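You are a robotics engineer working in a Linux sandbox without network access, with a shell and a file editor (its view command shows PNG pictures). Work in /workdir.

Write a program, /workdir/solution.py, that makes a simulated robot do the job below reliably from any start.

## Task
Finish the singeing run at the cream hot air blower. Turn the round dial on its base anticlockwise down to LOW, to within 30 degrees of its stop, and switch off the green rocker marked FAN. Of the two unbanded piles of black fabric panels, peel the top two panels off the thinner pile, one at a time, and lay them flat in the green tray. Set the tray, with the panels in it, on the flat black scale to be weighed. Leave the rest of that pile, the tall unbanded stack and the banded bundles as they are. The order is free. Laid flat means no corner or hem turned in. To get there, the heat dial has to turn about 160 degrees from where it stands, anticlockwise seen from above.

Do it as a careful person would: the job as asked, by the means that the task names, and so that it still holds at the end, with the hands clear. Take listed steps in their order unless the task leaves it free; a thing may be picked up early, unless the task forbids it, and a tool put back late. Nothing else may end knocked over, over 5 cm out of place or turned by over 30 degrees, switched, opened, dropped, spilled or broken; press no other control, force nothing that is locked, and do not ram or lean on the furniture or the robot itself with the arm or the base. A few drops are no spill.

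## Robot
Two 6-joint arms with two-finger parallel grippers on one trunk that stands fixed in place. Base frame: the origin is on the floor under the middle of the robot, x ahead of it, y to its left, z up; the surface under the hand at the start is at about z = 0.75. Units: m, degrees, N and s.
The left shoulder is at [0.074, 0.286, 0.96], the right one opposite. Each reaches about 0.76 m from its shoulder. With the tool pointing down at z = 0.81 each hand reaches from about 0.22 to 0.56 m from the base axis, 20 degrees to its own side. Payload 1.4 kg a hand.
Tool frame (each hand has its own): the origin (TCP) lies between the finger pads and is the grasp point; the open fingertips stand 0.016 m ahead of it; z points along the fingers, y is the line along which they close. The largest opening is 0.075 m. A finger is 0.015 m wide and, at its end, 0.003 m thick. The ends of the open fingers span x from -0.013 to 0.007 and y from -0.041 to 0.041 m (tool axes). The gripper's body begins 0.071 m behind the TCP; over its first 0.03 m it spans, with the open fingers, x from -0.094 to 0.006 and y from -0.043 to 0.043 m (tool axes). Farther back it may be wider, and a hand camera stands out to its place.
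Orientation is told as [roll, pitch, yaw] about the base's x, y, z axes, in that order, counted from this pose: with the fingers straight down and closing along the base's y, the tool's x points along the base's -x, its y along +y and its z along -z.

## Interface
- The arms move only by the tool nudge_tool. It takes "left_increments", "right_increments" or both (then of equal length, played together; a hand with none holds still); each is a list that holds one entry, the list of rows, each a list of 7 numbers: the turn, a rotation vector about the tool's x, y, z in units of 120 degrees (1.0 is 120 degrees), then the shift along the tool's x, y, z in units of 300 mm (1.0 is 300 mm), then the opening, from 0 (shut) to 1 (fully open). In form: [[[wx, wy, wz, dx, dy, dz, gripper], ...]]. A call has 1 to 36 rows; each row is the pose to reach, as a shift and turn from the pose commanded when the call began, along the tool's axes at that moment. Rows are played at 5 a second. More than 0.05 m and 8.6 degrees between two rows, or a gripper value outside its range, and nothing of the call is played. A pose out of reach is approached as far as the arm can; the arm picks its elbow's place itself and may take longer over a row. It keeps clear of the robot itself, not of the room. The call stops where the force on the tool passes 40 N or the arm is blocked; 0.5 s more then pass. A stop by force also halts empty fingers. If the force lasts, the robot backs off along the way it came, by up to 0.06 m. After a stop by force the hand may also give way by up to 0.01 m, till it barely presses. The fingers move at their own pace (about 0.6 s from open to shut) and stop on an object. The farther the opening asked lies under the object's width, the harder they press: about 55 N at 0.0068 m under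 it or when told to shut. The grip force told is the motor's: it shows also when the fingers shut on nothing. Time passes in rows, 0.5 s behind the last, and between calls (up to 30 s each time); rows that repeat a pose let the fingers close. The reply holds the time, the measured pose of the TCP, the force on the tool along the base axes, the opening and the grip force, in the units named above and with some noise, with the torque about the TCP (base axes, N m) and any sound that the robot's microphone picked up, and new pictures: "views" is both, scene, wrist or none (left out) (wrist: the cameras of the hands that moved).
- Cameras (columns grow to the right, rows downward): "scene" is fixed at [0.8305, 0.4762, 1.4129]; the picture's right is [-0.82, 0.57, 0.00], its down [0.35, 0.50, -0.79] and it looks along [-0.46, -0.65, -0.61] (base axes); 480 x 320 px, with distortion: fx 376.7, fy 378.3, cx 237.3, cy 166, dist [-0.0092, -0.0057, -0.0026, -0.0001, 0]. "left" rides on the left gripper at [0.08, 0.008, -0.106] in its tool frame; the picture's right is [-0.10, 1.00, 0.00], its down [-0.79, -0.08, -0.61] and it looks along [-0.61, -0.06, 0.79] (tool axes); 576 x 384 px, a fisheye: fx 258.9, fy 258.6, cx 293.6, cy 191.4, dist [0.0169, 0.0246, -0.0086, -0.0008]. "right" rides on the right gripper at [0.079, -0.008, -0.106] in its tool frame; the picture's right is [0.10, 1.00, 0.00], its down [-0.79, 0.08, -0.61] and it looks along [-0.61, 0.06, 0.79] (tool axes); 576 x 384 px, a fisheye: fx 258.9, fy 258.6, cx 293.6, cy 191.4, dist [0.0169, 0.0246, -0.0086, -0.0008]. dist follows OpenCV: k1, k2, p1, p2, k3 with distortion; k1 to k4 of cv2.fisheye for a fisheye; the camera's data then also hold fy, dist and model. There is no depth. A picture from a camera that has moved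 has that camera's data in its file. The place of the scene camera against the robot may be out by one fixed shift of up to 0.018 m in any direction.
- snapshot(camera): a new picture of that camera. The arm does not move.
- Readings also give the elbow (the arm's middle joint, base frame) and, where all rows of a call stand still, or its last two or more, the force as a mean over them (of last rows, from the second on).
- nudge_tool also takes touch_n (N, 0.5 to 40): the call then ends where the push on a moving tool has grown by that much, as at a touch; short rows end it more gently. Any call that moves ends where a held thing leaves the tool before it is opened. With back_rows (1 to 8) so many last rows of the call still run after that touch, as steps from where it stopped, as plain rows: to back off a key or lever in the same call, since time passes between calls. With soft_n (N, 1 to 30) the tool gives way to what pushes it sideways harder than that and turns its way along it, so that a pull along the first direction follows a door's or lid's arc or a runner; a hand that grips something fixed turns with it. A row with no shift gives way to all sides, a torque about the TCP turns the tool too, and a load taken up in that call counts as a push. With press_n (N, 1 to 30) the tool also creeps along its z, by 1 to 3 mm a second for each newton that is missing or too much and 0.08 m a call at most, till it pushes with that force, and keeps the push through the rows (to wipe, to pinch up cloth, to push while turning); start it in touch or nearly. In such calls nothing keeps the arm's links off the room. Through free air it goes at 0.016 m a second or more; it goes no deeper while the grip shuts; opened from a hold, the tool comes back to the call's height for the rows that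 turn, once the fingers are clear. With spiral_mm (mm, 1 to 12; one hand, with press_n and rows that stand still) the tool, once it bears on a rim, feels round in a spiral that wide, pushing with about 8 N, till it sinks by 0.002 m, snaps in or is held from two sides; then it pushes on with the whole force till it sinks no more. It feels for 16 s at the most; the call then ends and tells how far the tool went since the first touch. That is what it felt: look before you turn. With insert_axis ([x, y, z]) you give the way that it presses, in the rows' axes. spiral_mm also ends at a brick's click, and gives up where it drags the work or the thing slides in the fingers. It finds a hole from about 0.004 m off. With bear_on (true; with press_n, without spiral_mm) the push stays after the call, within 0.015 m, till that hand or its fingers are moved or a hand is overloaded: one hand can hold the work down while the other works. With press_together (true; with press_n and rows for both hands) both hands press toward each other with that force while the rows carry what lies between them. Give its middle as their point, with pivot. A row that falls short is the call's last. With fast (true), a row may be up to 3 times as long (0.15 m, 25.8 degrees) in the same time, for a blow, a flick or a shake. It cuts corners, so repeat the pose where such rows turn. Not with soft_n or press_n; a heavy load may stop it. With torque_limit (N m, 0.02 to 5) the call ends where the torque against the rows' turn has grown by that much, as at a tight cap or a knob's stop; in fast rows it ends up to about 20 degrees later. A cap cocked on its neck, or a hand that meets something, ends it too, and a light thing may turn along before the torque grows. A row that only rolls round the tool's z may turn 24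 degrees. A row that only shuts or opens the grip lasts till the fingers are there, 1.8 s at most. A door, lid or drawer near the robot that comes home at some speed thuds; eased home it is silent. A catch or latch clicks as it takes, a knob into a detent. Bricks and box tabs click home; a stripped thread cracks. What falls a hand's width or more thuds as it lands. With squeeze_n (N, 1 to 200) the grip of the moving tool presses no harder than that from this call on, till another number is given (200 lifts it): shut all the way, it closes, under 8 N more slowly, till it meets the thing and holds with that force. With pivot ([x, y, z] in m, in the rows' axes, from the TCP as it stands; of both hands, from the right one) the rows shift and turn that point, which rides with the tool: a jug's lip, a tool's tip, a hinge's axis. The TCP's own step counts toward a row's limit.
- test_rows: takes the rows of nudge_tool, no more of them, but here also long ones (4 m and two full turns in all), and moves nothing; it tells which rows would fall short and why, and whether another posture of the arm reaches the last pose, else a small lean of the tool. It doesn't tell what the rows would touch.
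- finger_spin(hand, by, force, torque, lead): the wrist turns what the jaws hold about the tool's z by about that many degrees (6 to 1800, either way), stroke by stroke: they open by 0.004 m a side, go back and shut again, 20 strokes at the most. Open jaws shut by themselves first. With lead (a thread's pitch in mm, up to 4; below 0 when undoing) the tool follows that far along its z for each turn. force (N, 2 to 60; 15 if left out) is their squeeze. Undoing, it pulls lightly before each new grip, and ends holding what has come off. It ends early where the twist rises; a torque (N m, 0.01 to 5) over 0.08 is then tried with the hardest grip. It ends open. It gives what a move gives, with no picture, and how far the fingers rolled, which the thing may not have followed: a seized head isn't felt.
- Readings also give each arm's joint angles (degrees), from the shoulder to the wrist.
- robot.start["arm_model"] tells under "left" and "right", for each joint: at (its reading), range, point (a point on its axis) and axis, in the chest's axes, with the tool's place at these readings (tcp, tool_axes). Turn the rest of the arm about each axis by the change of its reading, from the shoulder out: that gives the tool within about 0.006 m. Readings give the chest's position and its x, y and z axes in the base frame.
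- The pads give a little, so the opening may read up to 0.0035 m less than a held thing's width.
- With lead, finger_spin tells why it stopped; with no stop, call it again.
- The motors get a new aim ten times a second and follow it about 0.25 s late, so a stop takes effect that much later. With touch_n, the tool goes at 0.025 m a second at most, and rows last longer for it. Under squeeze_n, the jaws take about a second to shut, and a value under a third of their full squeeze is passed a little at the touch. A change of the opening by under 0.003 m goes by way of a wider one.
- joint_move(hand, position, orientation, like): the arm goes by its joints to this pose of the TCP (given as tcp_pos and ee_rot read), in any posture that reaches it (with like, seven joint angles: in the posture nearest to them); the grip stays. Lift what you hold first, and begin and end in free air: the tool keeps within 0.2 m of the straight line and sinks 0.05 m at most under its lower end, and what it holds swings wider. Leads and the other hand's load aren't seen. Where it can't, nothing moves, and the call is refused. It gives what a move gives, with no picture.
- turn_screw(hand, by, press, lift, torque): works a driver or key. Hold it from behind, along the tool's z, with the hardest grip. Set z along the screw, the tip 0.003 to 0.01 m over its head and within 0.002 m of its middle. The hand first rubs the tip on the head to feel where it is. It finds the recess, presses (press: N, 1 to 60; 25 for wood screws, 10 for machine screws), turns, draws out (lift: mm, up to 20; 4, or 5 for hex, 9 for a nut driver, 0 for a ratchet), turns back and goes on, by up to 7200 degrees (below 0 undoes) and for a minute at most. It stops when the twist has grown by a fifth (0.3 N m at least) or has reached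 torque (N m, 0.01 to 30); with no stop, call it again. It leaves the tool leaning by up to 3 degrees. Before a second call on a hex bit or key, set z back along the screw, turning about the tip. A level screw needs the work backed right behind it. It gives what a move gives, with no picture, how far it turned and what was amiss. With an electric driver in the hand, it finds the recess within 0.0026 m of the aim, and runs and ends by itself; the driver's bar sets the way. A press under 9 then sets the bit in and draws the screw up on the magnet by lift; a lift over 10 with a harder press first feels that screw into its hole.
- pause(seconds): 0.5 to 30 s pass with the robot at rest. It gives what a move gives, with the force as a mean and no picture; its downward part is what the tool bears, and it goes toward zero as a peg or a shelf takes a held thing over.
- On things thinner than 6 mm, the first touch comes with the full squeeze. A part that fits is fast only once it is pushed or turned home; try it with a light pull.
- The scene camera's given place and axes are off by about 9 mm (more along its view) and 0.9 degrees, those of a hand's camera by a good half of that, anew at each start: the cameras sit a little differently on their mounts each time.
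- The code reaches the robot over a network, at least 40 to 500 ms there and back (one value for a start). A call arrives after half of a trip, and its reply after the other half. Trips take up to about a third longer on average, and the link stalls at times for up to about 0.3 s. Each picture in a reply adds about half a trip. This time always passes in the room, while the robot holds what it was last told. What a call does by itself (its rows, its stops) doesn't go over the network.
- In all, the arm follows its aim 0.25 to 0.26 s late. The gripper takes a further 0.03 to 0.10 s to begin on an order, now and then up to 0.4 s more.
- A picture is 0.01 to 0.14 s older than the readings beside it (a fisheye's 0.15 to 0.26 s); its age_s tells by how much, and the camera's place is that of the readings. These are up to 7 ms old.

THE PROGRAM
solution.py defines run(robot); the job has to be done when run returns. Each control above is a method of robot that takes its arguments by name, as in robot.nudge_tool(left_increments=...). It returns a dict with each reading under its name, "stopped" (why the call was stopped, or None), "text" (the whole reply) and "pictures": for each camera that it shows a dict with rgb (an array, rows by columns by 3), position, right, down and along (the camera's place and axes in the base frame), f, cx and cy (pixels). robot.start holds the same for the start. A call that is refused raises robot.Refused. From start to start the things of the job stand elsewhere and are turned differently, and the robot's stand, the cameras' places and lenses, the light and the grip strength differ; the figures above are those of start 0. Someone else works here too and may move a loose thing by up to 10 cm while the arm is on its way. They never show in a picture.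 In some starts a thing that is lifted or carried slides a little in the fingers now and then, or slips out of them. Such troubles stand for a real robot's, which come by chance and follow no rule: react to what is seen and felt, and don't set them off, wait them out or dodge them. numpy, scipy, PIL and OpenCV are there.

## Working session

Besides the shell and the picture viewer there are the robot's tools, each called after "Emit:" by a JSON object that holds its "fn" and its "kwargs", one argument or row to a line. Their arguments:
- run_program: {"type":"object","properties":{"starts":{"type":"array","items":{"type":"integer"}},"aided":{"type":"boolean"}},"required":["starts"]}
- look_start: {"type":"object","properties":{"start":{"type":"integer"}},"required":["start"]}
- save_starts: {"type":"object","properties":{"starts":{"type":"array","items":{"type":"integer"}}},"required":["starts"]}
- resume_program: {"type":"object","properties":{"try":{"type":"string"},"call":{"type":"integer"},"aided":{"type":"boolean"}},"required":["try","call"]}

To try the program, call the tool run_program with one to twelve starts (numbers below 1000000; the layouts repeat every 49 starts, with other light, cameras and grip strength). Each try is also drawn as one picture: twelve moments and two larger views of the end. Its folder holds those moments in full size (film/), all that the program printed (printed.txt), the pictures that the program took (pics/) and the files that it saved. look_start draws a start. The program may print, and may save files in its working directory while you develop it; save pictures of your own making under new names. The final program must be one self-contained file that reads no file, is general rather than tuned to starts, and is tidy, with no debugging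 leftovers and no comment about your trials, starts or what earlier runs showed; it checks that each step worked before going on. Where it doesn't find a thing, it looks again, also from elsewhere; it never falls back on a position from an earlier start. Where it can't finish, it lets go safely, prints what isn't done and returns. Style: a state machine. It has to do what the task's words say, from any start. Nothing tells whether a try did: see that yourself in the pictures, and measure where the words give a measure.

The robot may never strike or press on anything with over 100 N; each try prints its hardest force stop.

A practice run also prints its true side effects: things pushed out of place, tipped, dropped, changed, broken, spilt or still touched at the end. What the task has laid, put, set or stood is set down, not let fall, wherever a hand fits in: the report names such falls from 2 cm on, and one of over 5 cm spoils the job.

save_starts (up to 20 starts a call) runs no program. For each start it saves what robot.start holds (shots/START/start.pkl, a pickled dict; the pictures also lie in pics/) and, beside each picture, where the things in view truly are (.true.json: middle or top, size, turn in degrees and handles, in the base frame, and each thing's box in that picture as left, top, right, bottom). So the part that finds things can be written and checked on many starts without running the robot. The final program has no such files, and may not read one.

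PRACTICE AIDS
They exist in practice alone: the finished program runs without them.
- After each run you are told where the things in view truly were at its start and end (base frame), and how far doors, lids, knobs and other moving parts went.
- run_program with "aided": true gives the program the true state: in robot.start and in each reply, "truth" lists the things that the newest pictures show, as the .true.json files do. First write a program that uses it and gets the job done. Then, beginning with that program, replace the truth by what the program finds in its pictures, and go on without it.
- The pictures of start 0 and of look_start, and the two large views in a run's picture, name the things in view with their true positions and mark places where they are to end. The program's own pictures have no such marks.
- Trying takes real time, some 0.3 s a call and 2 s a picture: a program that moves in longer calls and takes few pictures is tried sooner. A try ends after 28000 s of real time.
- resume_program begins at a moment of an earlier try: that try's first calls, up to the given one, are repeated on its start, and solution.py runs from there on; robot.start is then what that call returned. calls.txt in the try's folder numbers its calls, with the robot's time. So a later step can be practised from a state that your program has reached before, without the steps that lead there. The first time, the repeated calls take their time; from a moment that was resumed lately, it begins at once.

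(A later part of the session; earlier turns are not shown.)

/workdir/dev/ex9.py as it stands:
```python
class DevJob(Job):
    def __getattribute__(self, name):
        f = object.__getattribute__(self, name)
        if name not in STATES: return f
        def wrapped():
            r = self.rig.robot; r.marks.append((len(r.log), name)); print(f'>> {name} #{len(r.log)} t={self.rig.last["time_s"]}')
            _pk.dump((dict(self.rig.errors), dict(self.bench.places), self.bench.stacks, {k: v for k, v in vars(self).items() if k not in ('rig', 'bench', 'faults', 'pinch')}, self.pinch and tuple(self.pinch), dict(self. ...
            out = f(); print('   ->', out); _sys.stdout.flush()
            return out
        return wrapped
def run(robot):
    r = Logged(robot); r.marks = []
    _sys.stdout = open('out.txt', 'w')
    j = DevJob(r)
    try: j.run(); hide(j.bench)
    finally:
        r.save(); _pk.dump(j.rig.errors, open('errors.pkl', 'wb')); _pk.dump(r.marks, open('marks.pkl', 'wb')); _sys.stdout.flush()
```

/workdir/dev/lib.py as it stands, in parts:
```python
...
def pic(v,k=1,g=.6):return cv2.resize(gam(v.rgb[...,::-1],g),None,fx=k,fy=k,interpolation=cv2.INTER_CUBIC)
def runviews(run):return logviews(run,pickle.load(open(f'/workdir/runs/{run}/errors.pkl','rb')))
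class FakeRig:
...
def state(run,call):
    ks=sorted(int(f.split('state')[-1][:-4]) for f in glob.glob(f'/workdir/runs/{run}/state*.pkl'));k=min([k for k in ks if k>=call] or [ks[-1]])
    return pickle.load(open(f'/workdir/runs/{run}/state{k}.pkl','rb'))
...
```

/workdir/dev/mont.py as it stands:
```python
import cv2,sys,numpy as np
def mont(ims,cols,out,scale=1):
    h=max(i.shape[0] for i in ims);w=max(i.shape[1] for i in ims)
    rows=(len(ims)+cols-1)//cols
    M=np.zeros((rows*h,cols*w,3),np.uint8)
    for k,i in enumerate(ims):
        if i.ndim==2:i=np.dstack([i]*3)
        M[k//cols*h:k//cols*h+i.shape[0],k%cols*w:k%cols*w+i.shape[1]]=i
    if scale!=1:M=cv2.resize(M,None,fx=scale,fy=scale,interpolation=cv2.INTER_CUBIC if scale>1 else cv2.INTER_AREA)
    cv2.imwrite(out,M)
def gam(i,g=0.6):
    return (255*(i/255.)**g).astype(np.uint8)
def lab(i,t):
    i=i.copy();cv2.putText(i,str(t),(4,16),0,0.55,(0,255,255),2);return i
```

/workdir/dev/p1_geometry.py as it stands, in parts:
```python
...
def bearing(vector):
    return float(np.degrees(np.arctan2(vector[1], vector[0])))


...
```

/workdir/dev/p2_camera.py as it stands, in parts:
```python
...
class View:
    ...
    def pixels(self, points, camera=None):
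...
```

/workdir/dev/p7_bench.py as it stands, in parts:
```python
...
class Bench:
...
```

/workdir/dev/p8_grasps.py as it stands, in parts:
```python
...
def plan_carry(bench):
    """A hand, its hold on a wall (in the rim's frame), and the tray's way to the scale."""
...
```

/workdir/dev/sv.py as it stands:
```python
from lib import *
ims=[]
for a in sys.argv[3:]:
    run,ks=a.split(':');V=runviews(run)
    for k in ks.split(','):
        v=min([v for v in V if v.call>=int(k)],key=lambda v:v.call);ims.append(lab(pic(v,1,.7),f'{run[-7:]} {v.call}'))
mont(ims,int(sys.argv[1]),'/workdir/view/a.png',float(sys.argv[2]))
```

```bash
cd /workdir/dev; cat $(ls -d ../runs/* | tail -1)/out.txt | cut -c1-300
```

```text
z7 w40 d26 a-0.025 q25 n1 eNone l30 F7 at[-23.   6.  -2.] g0.2 [1, -1] > g0.2 [0, -2] |
z7 w40 d26 a-0.025 q25 n1 eNone l30 F8 at[-23.   6.  -3.] g0.4 [1, -1] > g0.0 [0, -1] |
z7 w32 d26 a-0.025 q25 n1 eNone l30 F6 at[-27.   7.  -2.] g0.2 [1, -1] > g0.2 [0, -1] |
z7 w36 d18 a-0.025 q25 n1 eNone l30 F4 at[-26.   7.  -1.] g0.1 [0, -2] > g0.1 [0, -2] |
z7 w36 d36 a-0.025 q25 n1 eNone l30 F8 at[-24.   6.  -3.] g0.0 [1, -1] > g0.0 [1, -1] |
z7 w44 d22 a-0.025 q25 n1 eNone l30 F7 at[-21.   5.  -2.] g0.0 [0, -1] > g0.0 [0, -2] |
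z7 w28 d30 a-0.025 q25 n1 eNone l32 F7 at[-24.   6.  -2.] g0.2 [1, -1] > g0.2 [0, -2] |
z7 w36 d26 a-0.045 q25 n1 eNone l26 F6 at[-44.   2.  -2.] g0.0 [3, 0] > g0.0 [0, -2] |
z7 w36 d26 a-0.005 q25 n1 eNone l36 F8 at[-2.  6. -2.] g0.1 [1, -1] > g0.1 [0, -2] |
```

```bash
cd /workdir/dev; python3 calls.py 019_start30 l 353 386 t | cut -c1-150; python3 - <<'E'
from lib import *
E,P,S,*_=state('019_start30',347)
print({n:(p[:3,3].round(3),round(bearing(p[:3,0]))) for n,p in P.items()}, [s[:3,3].round(3) for s in S])
b=Bench(FakeRig());b.rig.errors=E;b.places=P;b.stacks=S
s,h,w=plan_carry(b);print(s,h[:3,3]);[print(f[:3,3],round(bearing(f[:3,0]))) for f in w]
E
python3 sv.py 3 0.7 019_start30:380,388,396
```

```text
354 586s n6 [496.  142.4 780.5] l5 s-0.6 [ 6 -2  1] g40.1/0 [0.378, 0.194, 0.785] y-24.0 t0 [0.75, 0.82][0.168, 0.451, 0.768]  
355 586s n1 [495.8 142.  775.7] l5 s-0.8 [0 1 2] g40.1/0 [0.378, 0.194, 0.785] y-24.0 t0 [0.75, 0.82][0.168, 0.451, 0.768]  
356 588s n3 [493.9 143.  772.4] l5 s-0.2 [-3  0  1] g3.0/51 [0.378, 0.195, 0.785] y-24.0 t0 [0.75, 0.82][0.168, 0.451, 0.768]  
359 592s n6 [494.5 142.4 815.3] l5 s0.1 [ 6 -2 -4] g3.0/51 [0.38, 0.195, 0.821] y-25.0 t1 [0.783, 0.858][0.168, 0.451, 0.768]  
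362 596s n3 [487.3 159.8 818.6] l5 s0.1 [-3  2 -3] g3.0/51 [0.384, 0.231, 0.824] y-35.0 t1 [0.786, 0.862][0.168, 0.451, 0.768]  
365 599s n3 [477.7 180.5 819.9] l5 s-0.1 [-1  0 -3] g3.0/51 [0.39, 0.269, 0.825] y-45.0 t1 [0.787, 0.863][0.168, 0.451, 0.768]  
368 602s n4 [446.2 212.5 822.1] l5 s-0.3 [ 6 -1 -3] g3.0/51 [0.357, 0.301, 0.827] y-45.0 t1 [0.789, 0.865][0.168, 0.451, 0.768]  
371 605s n1 [442.7 215.8 817.7] l5 s-0.3 [ 5 -1 -2] g3.0/51 [0.354, 0.304, 0.823] y-45.0 t1 [0.784, 0.861][0.168, 0.451, 0.768]  
372 607s n4 [408.9 248.6 819.4] l5 s-0.4 [ 7 -2 -4] g3.0/51 [0.32, 0.337, 0.824] y-45.0 t1 [0.785, 0.862][0.168, 0.451, 0.768]  
375 610s n3 [405.4 249.7 798.3] l5 s-0.3 [ 0 -1  2] g3.0/51 [0.317, 0.338, 0.805] y-45.0 t1 [0.768, 0.841][0.168, 0.451, 0.768]  
378 613s n1 [402.8 252.  788.5] l5 s1.2 [-5  0  1] g3.0/50 [0.314, 0.341, 0.8] y-45.0 t2 [0.761, 0.839][0.168, 0.451, 0.768]  
379 614s n1 [407.5 251.3 785.7] l5 s1.8 [-5  0  0] g3.0/51 [0.318, 0.341, 0.799] y-45.0 t2 [0.758, 0.839][0.168, 0.451, 0.768]  
380 621s n33 [428.8 398.7 847.9] l24 s-21.6 [28 -6 12] g20.1/51 [0.308, 0.428, 0.838] y-17.0 t14 [0.768, 0.908][0.168, 0.451, 0.768]  
381 623s n4 [430.9 401.8 831.2] l24 s-21.8 [25 -7 15] g23.0/51 [0.308, 0.429, 0.83] y-16.0 t11 [0.768, 0.891][0.168, 0.451, 0.768]  
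382 624s n2 [444.7 413.5 832.5] l31 s-21.0 [ 0 -2  1] g40.2/0 [0.311, 0.436, 0.802] y-14.0 t1 [0.764, 0.841][0.168, 0.451, 0.768] stopped in row 2 (le
383 625s n1 [444.  413.8 831.7] l31 s-20.7 [-2 -2  2] g40.2/0 [0.311, 0.436, 0.802] y-14.0 t1 [0.763, 0.841][0.168, 0.451, 0.768]  
384 628s n10 [306.1 513.  930.5] l-14 s-0.0 [-2 -4 -2] g75.0/0 [0.311, 0.436, 0.802] y-14.0 t1 [0.763, 0.841][0.168, 0.451, 0.768]  
{'pile': (array([0.401, 0.496, 0.763]), 67), 'blower': (array([0.604, 0.269, 0.783]), 45), 'tray': (array([0.378, 0.195, 0.821]), 155), 'scale': (array([0.155, 0.442, 0.767]), 45)} [array([0.31 , 0.604, 0.829]), array([0.14 , 0.771, 0.819]), array([0.224, 0.689, 0.823]), array([0.547, 0.434, 0.813])]
left [-0.129  0.    -0.03 ]
[0.378 0.195 0.867] 155
[0.385 0.273 0.867] 135
[0.319 0.338 0.867] 135
[0.319 0.338 0.837] 135
[0.185 0.472 0.837] 135
```

View /workdir/view/a.png

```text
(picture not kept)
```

```bash
cd /workdir/dev; python3 - <<'E'
from lib import *
V=runviews('019_start30');ims=[]
C=np.array([.16,.42,.868])
for v in V:
    if v.side!='left':continue
    d=v.camera[:3,3]-C;uv=v.pixels(C).round().astype(int)
    if 30<uv[0]<546 and 40<uv[1]<344 and v.clear[uv[1],uv[0]] and np.linalg.norm(d)<.4 and d[2]/np.linalg.norm(d)<.85:
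        im=pic(v,4,.6)
        for z in (.893,.843):cv2.circle(im,np.int32((v.pixels(np.array([.16,.42,z]))+.5)*4),3,(0,0,255))
        ims.append((d[2]/np.linalg.norm(d),lab(im[uv[1]*4-160:uv[1]*4+160,uv[0]*4-120:uv[0]*4+120].copy(),f'{v.call} {d.round(2)}')))
print(len(ims));mont([i for _,i in sorted(ims,key=lambda t:t[0])[:5]],5,'/workdir/view/a.png',1)
E
```

```text
13
```

View /workdir/view/a.png

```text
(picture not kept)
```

```bash
cd /workdir/dev; ls; wc -l p[1-9]_*.py devtail.py ex9.py; cat b.sh; cat o.sh
```

```text
b.sh
base.py
cache
cal_005_start0.pkl
cal_005_start1.pkl
cal_005_start22.pkl
calls.py
cam.py
cloud_005_start0.npy
cloud_005_start1.npy
cloud_005_start22.npy
devtail.py
drift.py
ed.py
ex1.py
ex10.py
ex11.py
ex2.py
ex3.py
ex4.py
ex5.py
ex6.py
ex7.py
ex8.py
ex9.py
exx.py
fitm.py
kin.py
lay.py
layouts.pkl
lib.py
m0.txt
m1.txt
mock.py
mont.py
o.sh
old
p1_geometry.py
p2_camera.py
p3_finding.py
p4_planning.py
p5_rig.py
p7_bench.py
p8_grasps.py
p9_job.py
pinches.py
sfm.py
sfm_005_start0.pkl
sfm_005_start1.pkl
sfm_005_start22.pkl
show.py
sv.py
t1.py
t10.py
t11.py
t12.py
t13.py
t14.py
t15.py
t16.py
t17.py
t18.py
t19.py
t2.py
t20.py
t21.py
t22.py
t23.py
t24.py
t25.py
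t26.py
t27.py
t3.py
t4.py
t5.py
t6.py
t7.py
t8.py
t9.py
tab.py
tab2.py
  154 p1_geometry.py
  197 p2_camera.py
  212 p3_finding.py
  149 p4_planning.py
  100 p5_rig.py
  154 p7_bench.py
  158 p8_grasps.py
  305 p9_job.py
   56 devtail.py
   17 ex9.py
 1502 total
cd /workdir/dev; cat p[1-9]_*.py devtail.py ${1:-ex9.py} > ../solution.py; python3 -m pyflakes ../solution.py 2>/dev/null; python3 -c "import ast;ast.parse(open('/workdir/solution.py').read())"
for r in "$@"; do echo "== $r"; cat /workdir/runs/$(basename $r)/out.txt | paste -sd' ' | sed 's/  */ /g; s/ t=\([0-9]*\)\.[0-9]/,\1s/g; s/>> /| /g; s/check_/c/g; s/-> //g' | cut -c1-${W:-2500}; done
```

```bash
cd /workdir/dev; cat p9_job.py
```

```text
# ----------------------------------------------------------------------------
# The job, as a state machine
# ----------------------------------------------------------------------------

PANELS = 2
ONE_FOLD = 0.0042
TRAY_WALL = 0.007
KNOB_WIDTH = 0.029
LOW_STOP = 110
ROCKER_PIVOT, ROCKER_TILT = np.array([0.094, 0.024, 0.001]), 12

# For each state: the part of the job it serves, how often it may be entered, and the state after each outcome.
State = collections.namedtuple("State", "part visits after")
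STATES = {
    "survey": State("survey", 3, {"found": "check_panels", "missing": "survey", "trouble": "survey"}),
    "check_panels": State("panels", 12, {"too few": "peel", "crooked": "straighten", "flat": "check_tray",
                                         "trouble": "check_panels"}),
    "peel": State("panels", 16, {"held": "lay", "missed": "peel", "trouble": "check_panels"}),
    "straighten": State("panels", 4, {"held": "lay", "missed": "check_panels", "trouble": "check_panels"}),
    "lay": State("panels", 14, {"laid": "check_panels", "moved": "lay", "lost": "check_panels", "trouble": "lay"}),
    "check_tray": State("tray", 9, {"off": "carry_tray", "on": "check_dial", "trouble": "check_tray"}),
    "carry_tray": State("tray", 7, {"set": "check_tray", "moved": "check_tray", "trouble": "check_tray"}),
    "check_dial": State("dial", 7, {"high": "turn_dial", "low": "check_fan", "trouble": "check_dial"}),
    "turn_dial": State("dial", 5, {"turned": "check_dial", "trouble": "check_dial"}),
    "check_fan": State("fan", 7, {"on": "press_fan", "off": "finished", "trouble": "check_fan"}),
    "press_fan": State("fan", 5, {"pressed": "check_fan", "trouble": "check_fan"}),
}
# For each part: where the job goes on if it is given up, and what is then not done.
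Part = collections.namedtuple("Part", "following undone")
PARTS = {
    "survey": Part("check_panels", "finding all the things of the job"),
    "panels": Part("check_tray", "laying two panels flat in the tray"),
    "tray": Part("check_dial", "setting the tray on the scale"),
    "dial": Part("check_fan", "turning the dial down to LOW"),
    "fan": Part("finished", "switching the fan off"),
}
TROUBLES_A_PART = 5


class Job:
    def __init__(self, robot):
        self.rig = Rig(robot)
        self.bench = Bench(self.rig)
        self.faults = (Stuck, robot.Refused)
        self.visits, self.troubles = collections.Counter(), collections.Counter()
        self.laid = self.misses = 0
        self.in_tray = []
        self.pinch, self.depth = None, 0.022
        self.hold = None
        self.dial_to_go = 0

    def run(self):
        name = "survey"
        while name != "finished":
            state = STATES[name]
            self.visits[name] += 1
            if self.visits[name] > state.visits or self.troubles[state.part] >= TROUBLES_A_PART:
                print(f"Not done: {PARTS[state.part].undone}.")
                self.clear_hands()
                name = PARTS[state.part].following
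                continue
            try:
                outcome = getattr(self, name)()
            except self.faults as fault:
                print(f"Trouble in {name}: {fault}")
                self.troubles[state.part] += 1
                outcome = "trouble"
            name = state.after[outcome]
        self.clear_hands()

    def clear_hands(self):
        """Put back a panel that is still held, and take both hands clear of the work."""
        for side in SIDES:
            try:
                if self.rig.holds(side):
                    self._put_back()
                self.bench.park(side)
            except self.faults as fault:
                print(f"Not done: taking the {side} hand clear ({fault}).")

    def survey(self):
        self.bench.survey()
        self.bench.take_stock()
        return "found" if all(name in self.bench.places for name in THINGS) else "missing"

    # The panels

    def check_panels(self):
        views = self.bench.inspect("tray", 0.25)
        self.in_tray, mismatch = panels_in_tray(views, self.bench.place("tray") @ level(0, 0, -TRAY_DEPTH, 0))
        print("in tray", len(self.in_tray), round(mismatch, 2))  # DEBUG
        if mismatch > 0.1 and self.in_tray:
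            return "crooked"
        return "too few" if self.laid < PANELS else "flat"

    def peel(self):
        self.bench.inspect("pile", 0.22)
        return self._pinch_up(self.bench.place("pile"), ONE_FOLD)

    def straighten(self):
        outcome = self._pinch_up(self.in_tray[-1], 3 * ONE_FOLD)
        self.laid -= outcome == "held"
        return outcome

    def _pinch_up(self, panel, thickest):
        """Press the open fingertips on a panel, gather a fold and lift it; the gap tells how many plies it has."""
        rig = self.rig
        side, tool, gap, _ = self.pinch = plan_pinch(self.bench, panel, (-0.025, -0.045, -0.005)[self.misses % 3])
        near = shifted(tool, 0.012 * UP)
        self.bench.go(side, leaned(side, shifted(tool, 0.04 * UP)), gap)
        try:
            rig.move(side, near, pace=0.012)
            extra = rig.settle(side, near)
            give = (0.2 + 0.4 * tool[:3, 2] @ outwards(side, tool)) * outwards(side, tool)
            touch = shifted(tool, extra)
            rig.move(side, touch, shifted(touch, -self.depth * (UP + give)), pace=0.008)
            rig.grip(side, 0, squeeze=25, rows=2)
            rig.move(side, touch, shifted(near, extra), pace=0.012)
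            rig.grip(side, 0, squeeze=25, rows=1)
            if rig.gap(side) > 0.007:
                rig.grip(side, 0)
                rig.grip(side, 0, squeeze=25)
            print(f"[{side} depth {self.depth:.3f} gap {rig.gap(side)}]")  # DEBUG
            if rig.holds(side) and rig.gap(side) < thickest:
                rig.move(side, *peeling(self.pinch), pace=0.015)
                return "held"
            self.depth = np.clip(self.depth + (-0.008 if rig.holds(side) else 0.008), 0.014, 0.05)
        except Stuck as fault:
            print(f"Trouble with a pinch: {fault}")
        self.misses += 1
        self._release()
        return "missed"

    def _release(self):
        """Lower a pinch to where it was made, open it and draw back."""
        side, tool, gap, _ = self.pinch
        self.rig.move(side, shifted(tool, 0.003 * UP), pace=0.008)
        self.rig.grip(side, gap, rows=1)
        self.rig.move(side, leaned(side, shifted(tool, 0.04 * UP)))

    def _put_back(self):
        self.bench.go(self.pinch.side, peeling(self.pinch)[-1], 0)
        self._release()

    def lay(self):
        rig, side = self.rig, self.pinch.side
        if not rig.holds(side):
            rig.grip(side, RELEASE_GAP, rows=1)
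            return "lost"
        tools = plan_lay(self.bench, self.pinch)
        if tools is None:
            raise Stuck("the hand with the panel does not reach into the tray")
        self.bench.go(side, tools[0], 0)
        if self.bench.has_moved("tray"):
            self.bench.inspect("tray", 0.25)
            return "moved"
        rig.move(side, *tools[1:-1], pace=0.015)
        extra = rig.settle(side, tools[-2], 0.003)
        rig.move(side, shifted(tools[-1], extra), pace=0.008)
        rig.grip(side, RELEASE_GAP, rows=2)
        self.laid += 1
        rig.move(side, *tools[-2:0:-1], pace=0.02)
        return "laid"

    # The tray

    def check_tray(self):
        if self._stands_on_scale(self.bench.inspect("tray", 0.25)):
            return "on"
        self.bench.inspect("scale", 0.25)
        return "off"

    def _stands_on_scale(self, views):
        """Whether the scale's display shows beside the tray or, where it is hidden, the tray stands raised."""
        scale = self.bench.place("scale")
        rim = refine(views, TRAY, self.bench.place("tray"), lifts=(0, -THINGS["scale"][1])).frame
        x, y, z = carry(inverse(scale), rim[:3, 3])
        if np.hypot(x - PAN, y) > 0.03:
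            return False
        display = scale @ level(-0.087, 0, 0, 0)
        try:
            view = self.bench.look_at(display[:3, 3], 0.22, bearing(-scale[:3, 0]))
        except Stuck:
            return z > TRAY_DEPTH
        print(f"[display {refine([view], DISPLAY, display).score:.2f}]")  # DEBUG
        return refine([view], DISPLAY, display).score > 0.55

    def carry_tray(self):
        rig, bench = self.rig, self.bench
        side, self.hold, way = plan_carry(bench)
        grasp = bench.place("tray") @ self.hold
        bench.go(side, leaned(side, shifted(grasp, 0.08 * UP)), TRAY_GAP)
        if bench.has_moved("tray"):
            return "moved"
        try:
            rig.move(side, shifted(grasp, 0.055 * UP), grasp, pace=0.015)
            rig.settle(side, grasp, 0.003)
            if apart(rig.tool(side), grasp)[0] > 0.012:
                raise Stuck("something is in the fingers' way")
            rig.grip(side, 0)
            if not rig.holds(side) or rig.gap(side) > TRAY_WALL:
                raise Stuck("the fingers did not find the tray's wall")
            self._haul(side, [bench.place("tray"), *way])
        finally:
            self._set_down(side)
        return "set"

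    def _haul(self, side, way):
        """Take the tray along its way in short legs, making up after each for any sliding in the fingers."""
        rig = self.rig
        first_hold = self.hold = inverse(way[0]) @ rig.tool(side)
        first_seen, extra = self._rim_height(side, first_hold), 0.012 * UP
        for stops in zip(way, way[1:-1]):
            legs = int(apart(*stops)[0] / 0.05) + 1
            for leg in range(legs):
                rim = between(*stops, (leg + 1) / legs)
                rig.move(side, shifted(rim @ self.hold, extra), pace=0.012)
                if not rig.holds(side):
                    raise Stuck("the tray slipped out of the fingers")
                self.hold = shifted(first_hold, (first_seen - self._rim_height(side, first_hold)) * UP)
                print(f"[slid {(self.hold - first_hold)[2, 3]:.3f}]")  # DEBUG
                extra = rig.settle(side, rim @ self.hold, 0.005)
        rig.move(side, shifted(way[-1] @ self.hold, extra * [0.5, 0.5, 0]), pace=0.006)

    def _rim_height(self, side, hold):
        """How far above its place in the hand the hand's own camera sees the tray's rim."""
        rim = self.rig.tool(side) @ inverse(hold)
        fit = refine([self.rig.look(side)], TRAY, rim, np.arange(-0.05, 0.015, 0.003), range(-4, 5, 2), 0.024, 0.002)
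        return (inverse(rim) @ fit.frame)[2, 3]

    def _set_down(self, side):
        """Lower the tray onto the scale or the table, whichever is under it, and lift the hand off it."""
        rig, scale = self.rig, self.bench.place("scale")
        rim = rig.tool(side) @ inverse(self.hold)
        on_scale = np.all(np.abs(carry(inverse(scale), rim[:3, 3])[:2]) < SCALE.outline.max(axis=0)[:2])
        height = scale[2, 3] + THINGS["tray"][1] - (0 if on_scale else THINGS["scale"][1])
        self.bench.places["tray"] = level(*rim[:2, 3], height, bearing(rim[:3, 0]))
        if rig.holds(side):
            rig.step(side, (height - 0.003 - (rig.aimed(side) @ inverse(self.hold))[2, 3]) * UP, pace=0.006)
        rig.grip(side, TRAY_GAP, rows=2)
        tool = self.bench.place("tray") @ self.hold
        rig.move(side, shifted(tool, 0.06 * UP), leaned(side, shifted(tool, 0.09 * UP)), pace=0.015)

    # The blower

    def check_dial(self):
        views = self.bench.inspect("blower", 0.2, (0.04, 0, 0))
        top = self.bench.places["dial"] = self.bench.place("blower") @ level(0, 0, KNOB_HEIGHT, 0)
        knob = refine(views, KNOB, top, turns=range(-180, 180, 2), shift=0.001, step=0.0005)
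        self.dial_to_go = (LOW_STOP - bearing((inverse(top) @ knob.frame)[:3, 0]) + 40) % 360 - 40
        print(f"[dial {knob.score:.2f} {self.dial_to_go:.0f}]")  # DEBUG
        return "low" if self.dial_to_go < 19 else "high"

    def turn_dial(self):
        rig = self.rig
        side, tools = plan_stroke(self.bench)
        strokes = int(np.ceil((self.dial_to_go - 6) / DIAL_STROKE))
        tools = tools[:1 + round((self.dial_to_go - 6) / strokes)]
        self.bench.go(side, backed(tools[0], 0.03), DIAL_GAP)
        extra = rig.settle(side, backed(tools[0], 0.03))
        try:
            rig.move(side, shifted(tools[0], extra), pace=0.012)
            for stroke in range(strokes):
                if stroke:
                    rig.follow(side, [shifted(tool, extra) for tool in tools[::6][::-1]])
                extra = rig.settle(side, tools[0])
                rig.grip(side, 0, squeeze=20)
                if abs(rig.gap(side) - KNOB_WIDTH) > 0.008:
                    raise Stuck("the fingers did not find the dial")
                rig.follow(side, [shifted(tool, extra) for tool in tools[::-5][::-1]])
                rig.grip(side, DIAL_GAP, rows=1)
        finally:
            rig.grip(side, DIAL_GAP, rows=1)
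            rig.move(side, backed(rig.aimed(side), 0.03))
        return "turned"

    def check_fan(self):
        views = self.bench.inspect("blower", 0.2, (0.04, 0, 0))
        faces = (self.bench.place("blower") @ pose(spin("y", tilt), ROCKER_PIVOT) @ level(0, 0, 0.0055, 0)
                 for tilt in (ROCKER_TILT, -ROCKER_TILT))
        on, off = (refine(views, ROCKER, face, turns=(0,), shift=0.002, step=0.0005).score for face in faces)
        print(f"[fan {on:.2f} {off:.2f}]")  # DEBUG
        return "off" if off > on + 0.05 else "on"

    def press_fan(self):
        """Press the rocker's raised near end, drawing the fingers towards the robot so they do not skid over it."""
        rig = self.rig
        side, tool = plan_press(self.bench, carry(self.bench.place("blower"), ROCKER_PIVOT + (-0.008, 0, 0.007)))
        self.bench.go(side, shifted(tool, 0.025 * UP), 0)
        back = -outwards(side, tool)
        depth = 0.015 + 0.005 * self.visits["press_fan"]
        try:
            rig.move(side, shifted(tool, 0.008 * UP), pace=0.008)
            touch = shifted(tool, rig.settle(side, shifted(tool, 0.008 * UP)))
            rig.move(side, touch, *(shifted(touch, depth * (draw * back - UP)) for draw in (0.6, 1.2)), pace=0.004)
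        finally:
            rig.move(side, shifted(tool, 0.012 * back + 0.025 * UP), pace=0.012)
            rig.grip(side, 0.02, rows=1)
        return "pressed"


def run(robot):
    Job(robot).run()
```

```bash
cd /workdir/dev; cat p1_geometry.py p2_camera.py
```

```text
import collections
import contextlib
import functools
import itertools

import cv2
import numpy as np
from scipy import fft, ndimage, sparse
from scipy.sparse.csgraph import connected_components
from scipy.spatial.transform import Rotation

# ----------------------------------------------------------------------------
# Poses and the arms' kinematics (metres and degrees)
# ----------------------------------------------------------------------------

SIDES = ("left", "right")
OTHER = {"left": "right", "right": "left"}
UP = np.array([0.0, 0.0, 1.0])
FINGERS_DOWN = np.diag([-1.0, 1.0, -1.0])
SHOULDER = {"left": np.array([0.06, 0.3, 0.96]), "right": np.array([0.06, -0.3, 0.96])}
SHOULDER_LINK, UPPER_ARM, FOREARM, WRIST_LINK = 0.02, 0.264, 0.25224, 0.074
FOREARM_CRANK = np.radians(13.76)
WRIST_TO_TCP = np.array([0.044, 0.0, 0.1663])
BEAM_MIDDLE, BEAM_HALF = np.array([0.04, 0.0, 0.868]), np.array([0.12, 0.42, 0.025])
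FULL_GAP = 0.075
TIP = 0.016
TABLE_HEIGHT = 0.75


def spin(axis, degrees):
    """Rotation matrix about named base axes."""
    return Rotation.from_euler(axis, degrees, degrees=True).as_matrix()


def from_rotvec(vector):
    return cv2.Rodrigues(np.asarray(vector, float))[0]


def rotvec(matrix):
    return Rotation.from_matrix(matrix[:3, :3]).as_rotvec()


def pose(rotation=np.eye(3), position=(0, 0, 0)):
    out = np.eye(4)
    out[:3, :3], out[:3, 3] = rotation, position
    return out


def inverse(frame):
    return pose(frame[:3, :3].T, -frame[:3, :3].T @ frame[:3, 3])


def carry(frame, points):
    """Points given in a frame, told in that frame's parent."""
    return np.asarray(points, float) @ frame[:3, :3].T + frame[:3, 3]


def shifted(frame, shift):
    return pose(frame[:3, :3], frame[:3, 3] + shift)


def level(x, y, z, yaw):
    """An upright frame."""
    return pose(from_rotvec(UP * np.radians(yaw)), (x, y, z))


def bearing(vector):
    return float(np.degrees(np.arctan2(vector[1], vector[0])))


def towards(degrees):
    return np.array([np.cos(np.radians(degrees)), np.sin(np.radians(degrees)), 0.0])


def wrap(degrees, period=360):
    return (degrees + period / 2) % period - period / 2


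def attitude(heading, lean=0, roll=0):
    """Tool axes: the fingers lean from straight down towards the heading, then roll."""
    return (from_rotvec(UP * np.radians(heading)) @ from_rotvec([0, -np.radians(lean), 0])
            @ FINGERS_DOWN @ from_rotvec(UP * np.radians(roll)))


def between(a, b, share):
    turn = from_rotvec(rotvec(a[:3, :3].T @ b[:3, :3]) * share)
    return pose(a[:3, :3] @ turn, a[:3, 3] + share * (b[:3, 3] - a[:3, 3]))


def apart(a, b):
    """Distance and angle between two poses."""
    cosine = (np.sum(a[:3, :3] * b[:3, :3]) - 1) / 2
    return np.linalg.norm(a[:3, 3] - b[:3, 3]), np.degrees(np.arccos(np.clip(cosine, -1, 1)))


def joints_for(side, tool):
    """Joint angles (radians, in the right arm's signs) and the shoulder-to-wrist stretch."""
    x, y, z = tool[:3, :3].T
    wrist = tool[:3, 3] - tool[:3, :3] @ WRIST_TO_TCP - SHOULDER[side]
    swing = np.arctan2(wrist[1], wrist[0])
    out = np.array([np.cos(swing), np.sin(swing), 0])
    dip = np.arctan2(-z[2], z @ out)
    hinge = np.sin(dip) * out + np.cos(dip) * UP
    far = wrist @ out - SHOULDER_LINK - WRIST_LINK * np.cos(dip)
    high = wrist[2] + WRIST_LINK * np.sin(dip)
    stretch = np.hypot(far, high)
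    a, b = UPPER_ARM, FOREARM
    elbow = np.pi + FOREARM_CRANK - np.arccos(np.clip((a * a + b * b - stretch ** 2) / (2 * a * b), -1, 1))
    lift = np.arctan2(far, high) - np.arccos(np.clip((a * a + stretch ** 2 - b * b) / (2 * a * stretch), -1, 1))
    sideways = np.arccos(np.clip(z[1] * out[0] - z[0] * out[1], -1, 1))
    roll = np.arctan2(y @ hinge, -x @ hinge)
    return np.array([swing, lift, elbow, dip - lift - elbow + np.pi / 2, sideways, roll]), stretch


def arm_at(side, joints):
    """The tool's pose, and the places of shoulder, elbow, forearm's end and wrist."""
    swing, lift, elbow, bend, sideways, roll = joints
    out = np.array([np.cos(swing), np.sin(swing), 0])
    across = np.array([-out[1], out[0], 0])

    def pointing(from_up):
        return np.sin(from_up) * out + np.cos(from_up) * UP

    last = lift + elbow + bend
    chain = SHOULDER[side] + np.cumsum([SHOULDER_LINK * out, UPPER_ARM * pointing(lift),
                                        FOREARM * pointing(lift + elbow - FOREARM_CRANK),
                                        WRIST_LINK * pointing(last)], axis=0)
    z = np.sin(sideways) * pointing(last) + np.cos(sideways) * across
    y = np.sin(sideways) * across - np.cos(sideways) * pointing(last)
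    axes = np.column_stack([pointing(last + np.pi / 2), y, z]) @ from_rotvec(UP * roll)
    return pose(axes, chain[3] + axes @ WRIST_TO_TCP), chain


def sag(joints):
    """How far the joints give under the arm's own weight."""
    lift, elbow, bend = joints[1:4]
    arm_lever = UPPER_ARM * np.sin(lift) + FOREARM * np.sin(lift + elbow - FOREARM_CRANK)
    hand_lever = np.sin(lift + elbow + bend)
    return np.radians([0, arm_lever, 0, 0.4 * hand_lever + 0.2 * np.tanh(14 * hand_lever), 0, 0])


def true_pose(side, read, errors):
    """Where the tool is when the motors read this pose; errors: six joint offsets and a shift."""
    joints = joints_for(side, read)[0]
    moved = arm_at(side, joints + errors[:6] + sag(joints))[0]
    return shifted(moved @ inverse(arm_at(side, joints)[0]) @ read, errors[6:9])


def read_pose(side, tool, errors):
    """The inverse of true_pose."""
    tool = shifted(tool, -errors[6:9])
    joints = joints_for(side, tool)[0]
    read = joints - errors[:6]
    return arm_at(side, read - sag(read - sag(read)))[0] @ inverse(arm_at(side, joints)[0]) @ tool


# ----------------------------------------------------------------------------
# Pictures, and calibration of the arms and hand cameras from the pictures
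# ----------------------------------------------------------------------------

class View:
    """A picture with its camera."""

    def __init__(self, picture, side=None, read=None, errors=None, gap=FULL_GAP):
        self.rgb = picture["rgb"]
        self.side, self.read = side, read
        self.fisheye = picture.get("model") == "fisheye"
        self.focal = np.array([picture["f"], picture.get("fy", picture["f"])])
        self.centre = np.array([picture["cx"], picture["cy"]])
        self.dist = np.array(picture.get("dist", np.zeros(5)), float)
        u, _, v = np.linalg.svd(np.column_stack([picture["right"], picture["down"], picture["along"]]))
        self.given = pose(u @ v, picture["position"])
        self.camera = self.given if side is None else self.placed(errors)
        self.clear = self._clear_of_hand(gap)

    def placed(self, errors):
        """The camera's pose; errors: those of true_pose, then the turn and shift of the mount."""
        return (true_pose(self.side, self.read, errors) @ inverse(self.read) @ self.given
                @ pose(from_rotvec(errors[9:12]), errors[12:15]))

    def pixels(self, points, camera=None):
        camera = self.camera if camera is None else camera
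        local = (np.asarray(points, float) - camera[:3, 3]) @ camera[:3, :3]
        k = self.dist
        radius = np.hypot(local[..., 0], local[..., 1]) + 1e-12
        angle = np.minimum(np.arctan2(radius, local[..., 2]), 1.5 if self.fisheye else 1.0)
        if self.fisheye:
            bent = angle * np.polyval([k[3], k[2], k[1], k[0], 1], angle ** 2)
        else:
            bent = np.tan(angle) * np.polyval([k[1], k[0], 1], np.tan(angle) ** 2)
        return local[..., :2] * (bent / radius)[..., None] * self.focal + self.centre

    def rays(self, pixels):
        """Unit vectors in the camera's own axes."""
        matrix = np.array([[self.focal[0], 0, self.centre[0]], [0, self.focal[1], self.centre[1]], [0, 0, 1]])
        straighten = cv2.fisheye.undistortPoints if self.fisheye else cv2.undistortPoints
        flat = straighten(np.asarray(pixels, float).reshape(-1, 1, 2), matrix, self.dist).reshape(-1, 2)
        rays = np.column_stack([flat, np.ones(len(flat))])
        return rays / np.linalg.norm(rays, axis=1, keepdims=True)

    def at_height(self, pixels, z):
        """Where the pixels' rays meet a level plane."""
        rays = self.rays(pixels) @ self.camera[:3, :3].T
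        return self.camera[:3, 3] + rays * (z - self.camera[2, 3]) / np.minimum(rays[:, 2:], -1e-3)

    def _clear_of_hand(self, gap):
        """Mask of the pixels that show the room rather than the hand or the lens's rim."""
        mask = np.ones(self.rgb.shape[:2], np.uint8)
        if self.side is None:
            return mask
        rows, columns = np.indices(mask.shape)
        mask[np.hypot(columns - self.centre[0], rows - self.centre[1]) > 1.1 * self.focal[0]] = 0
        parts = [[(x, sign * (gap / 2 + y), z) for x, z, wide in
                  ((0.013, 0.022, 0.01), (-0.015, 0.022, 0.01), (0.012, -0.06, 0.03), (-0.07, -0.06, 0.03))
                  for y in (-0.009, wide)] for sign in (-1, 1)]
        parts.append(list(itertools.product((-0.08, 0.01), (-0.06, 0, 0.06), (-0.06, -0.11))))
        for part in parts:
            outline = self.pixels(carry(self.read, part), self.given).astype(np.int32)
            cv2.fillConvexPoly(mask, cv2.convexHull(outline), 0)
        return mask

    def tones(self):
        """Log brightness, and log of red over green with the grey hand as the neutral."""
        rgb = cv2.GaussianBlur(self.rgb.astype(np.float32), (0, 0), 0.6) + 8
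        redness = np.log(rgb[..., 0] / rgb[..., 1])
        middle = np.s_[:, rgb.shape[1] // 4:-rgb.shape[1] // 4]
        return np.dstack([np.log(rgb.mean(axis=2)), redness - np.median(redness[middle][self.clear[middle] == 0])])

    def features(self):
        """Rays and descriptors of the picture's corners and blobs."""
        grey = np.uint8(16 * np.sqrt(cv2.cvtColor(self.rgb, cv2.COLOR_RGB2GRAY).astype(np.float32)))
        keys, words = cv2.SIFT_create(1800, contrastThreshold=0.014).detectAndCompute(grey, self.clear)
        if not keys:
            return np.zeros((0, 3)), np.zeros((0, 128), np.float32)
        return self.rays(np.array([key.pt for key in keys]) - 0.25), np.sqrt(words / words.sum(axis=1, keepdims=True))


def matches(one, other):
    """Indices of the features that two views share."""
    (rays_a, words_a), (rays_b, words_b) = one.features, other.features
    none = np.zeros((2, 0), int)
    if min(len(rays_a), len(rays_b)) < 20:
        return none
    alike = words_a @ words_b.T
    a, b = np.arange(len(alike)), alike.argmax(axis=1)
    best, mutual = alike[a, b], alike.argmax(axis=0)[b] == a
    alike[a, b] = 0
    baseline = other.camera[:3, 3] - one.camera[:3, 3]
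    off_plane = np.cross(rays_a @ one.camera[:3, :3].T, rays_b[b] @ other.camera[:3, :3].T) @ baseline
    good = (mutual & (1 - best < 0.6 * (1 - alike.max(axis=1)))
            & (np.abs(off_plane) < 0.15 * np.linalg.norm(baseline) + 0.003))
    a, b = a[good], b[good]
    if len(a) < 16:
        return none
    agree = cv2.findEssentialMat(rays_a[a, :2] / rays_a[a, 2:], rays_b[b, :2] / rays_b[b, 2:],
                                 np.eye(3), cv2.USAC_DEFAULT, 0.99, 0.005)[1]
    return none if agree is None or agree.sum() < 13 else np.array([a, b])[:, agree[:, 0] > 0]


def feature_tracks(views):
    """For every sighting of a point seen three times or more: its view, its point and its ray."""
    counts = [len(view.features[0]) for view in views]
    first = np.concatenate([[0], np.cumsum(counts)])
    links = np.hstack([matches(views[i], views[j]) + first[[i, j], None]
                       for i, j in itertools.combinations(range(len(views)), 2)])
    graph = sparse.coo_matrix((np.ones(links.shape[1]), tuple(links)), shape=(first[-1], first[-1]))
    point = connected_components(graph, directed=False)[1]
    owner = np.repeat(np.arange(len(views)), counts)
    sightings = np.zeros((point.max() + 1, len(views)), int)
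    np.add.at(sightings, (point, owner), 1)
    keep = ((sightings.sum(axis=1) >= 3) & (sightings.max(axis=1) == 1))[point]
    rays = np.vstack([view.features[0] for view in views])
    return owner[keep], np.unique(point[keep], return_inverse=True)[1], rays[keep]


def summed(index, values, size):
    out = np.zeros((size,) + values.shape[1:])
    np.add.at(out, index, values)
    return out


def calibrate(views, errors):
    """Bundle adjustment of joint offsets, camera mounts and each view's joint play.

    Updates the arms' errors and the views' cameras. Returns how many sightings of
    well-located points agree with the result, for the side that has fewer.
    """
    owner, point, seen = feature_tracks(views)
    if len(owner) < 100:
        return 0
    n, m = len(views), point.max() + 1
    spread = np.concatenate([np.radians([0.5, 0.5, 0.5, 2.5, 2, 2]), [0.004] * 3,
                             np.radians([0.4] * 3), [0.003, 0.003, 0.006]] * 2
                            + [np.radians([0.12, 0.05, 0.05, 0.12, 0.15, 0.12])] * n)
    used = [np.r_[15 * SIDES.index(view.side) + np.arange(15), 30 + 6 * k + np.arange(6)]
            for k, view in enumerate(views)]
    unknowns, weight = np.zeros(len(spread)), np.ones(len(owner))

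    def centred(side, own):
        """The readings are about right in the middle of the reach, whatever the joints' offsets."""
        middle = pose(FINGERS_DOWN, SHOULDER[side] * [1, 0.7, 1] + [0.32, 0, -0.15])
        drift = true_pose(side, middle, np.r_[own[:6], 0, 0, 0])[:3, 3] - middle[:3, 3]
        return np.r_[own[:6], own[6:9] - drift, own[9:15]]

    def place(view, own):
        return view.placed(centred(view.side, own) + np.r_[own[15:], np.zeros(9)])

    for tolerance in (0.05, 0.03, 0.02, 0.01, 0.006, 0.004, 0.003, 0.002, 0.002, 0.002, 0.002):
        cameras = np.array([place(view, unknowns[own]) for view, own in zip(views, used)])
        slopes = np.zeros((n, 6, len(unknowns)))
        for k, (view, own) in enumerate(zip(views, used)):
            for column, nudge in zip(own, 1e-6 * np.eye(21)):
                moved = inverse(cameras[k]) @ place(view, unknowns[own] + nudge)
                slopes[k, :, column] = 1e6 * moved[[2, 0, 1, 0, 1, 2], [1, 2, 0, 3, 3, 3]]
        slopes = slopes.reshape(6 * n, -1)
        axes, origin = cameras[owner, :3, :3], cameras[owner, :3, 3]
        world = np.einsum("nij,nj->ni", axes, seen)
        sideways = np.eye(3) - world[:, :, None] * world[:, None]
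        pull = weight
        for _ in range(3):
            normal = summed(point, sideways * pull[:, None, None], m) + 1e-9 * np.eye(3)
            right = summed(point, sideways @ origin[..., None] * pull[:, None, None], m)
            cloud = np.linalg.solve(normal, right)[..., 0]
            local = np.einsum("nji,nj->ni", axes, cloud[point] - origin)
            depth = np.linalg.norm(local, axis=1) + 1e-9
            unit = local / depth[:, None]
            error = np.linalg.norm(unit - seen, axis=1)
            weight = 1 / (1 + (error / tolerance) ** 2)
            pull = weight / np.maximum(depth, 0.1) ** 2
        trust = (np.sqrt(weight) * (depth > 0.1) * (error < 0.3) / (0.7 * tolerance))[:, None, None]
        bend = trust * (np.eye(3) - unit[:, :, None] * unit[:, None]) / depth[:, None, None]
        jacobian = np.concatenate([bend @ np.cross(np.eye(3), local[:, None]), -bend,
                                   bend @ axes.transpose(0, 2, 1), trust * (unit - seen)[..., None]], axis=2)
        square = jacobian.transpose(0, 2, 1) @ jacobian
        by_view, by_point = summed(owner, square, n), summed(point, square, m)
        mixed = summed(point * n + owner, square[:, :6, 6:9], m * n).reshape(m, 6 * n, 3)
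        reduced = mixed @ np.linalg.inv(by_point[:, 6:9, 6:9] + 1e-6 * np.eye(3))
        curve = sparse.block_diag(by_view[:, :6, :6]).toarray() - np.tensordot(reduced, mixed, ([0, 2], [0, 2]))
        slope = by_view[:, :6, 9].ravel() - np.einsum("mij,mj->i", reduced, by_point[:, 6:9, 9])
        unknowns -= np.linalg.solve(slopes.T @ curve @ slopes + np.diag(spread ** -2),
                                    slopes.T @ slope + unknowns / spread ** 2)
    for view, own in zip(views, used):
        view.camera = place(view, unknowns[own])
    for side, own in zip(SIDES, unknowns[:30].reshape(2, 15)):
        errors[side] = centred(side, own)
    sides = np.array([view.side for view in views])[owner]
    agree = error < 0.005
    sharp = (summed(point, agree, m) >= 3) & (np.linalg.eigvalsh(normal)[:, 0] > 0.06)
    return min(np.sum(agree & sharp[point] & (sides == side)) for side in SIDES)
```

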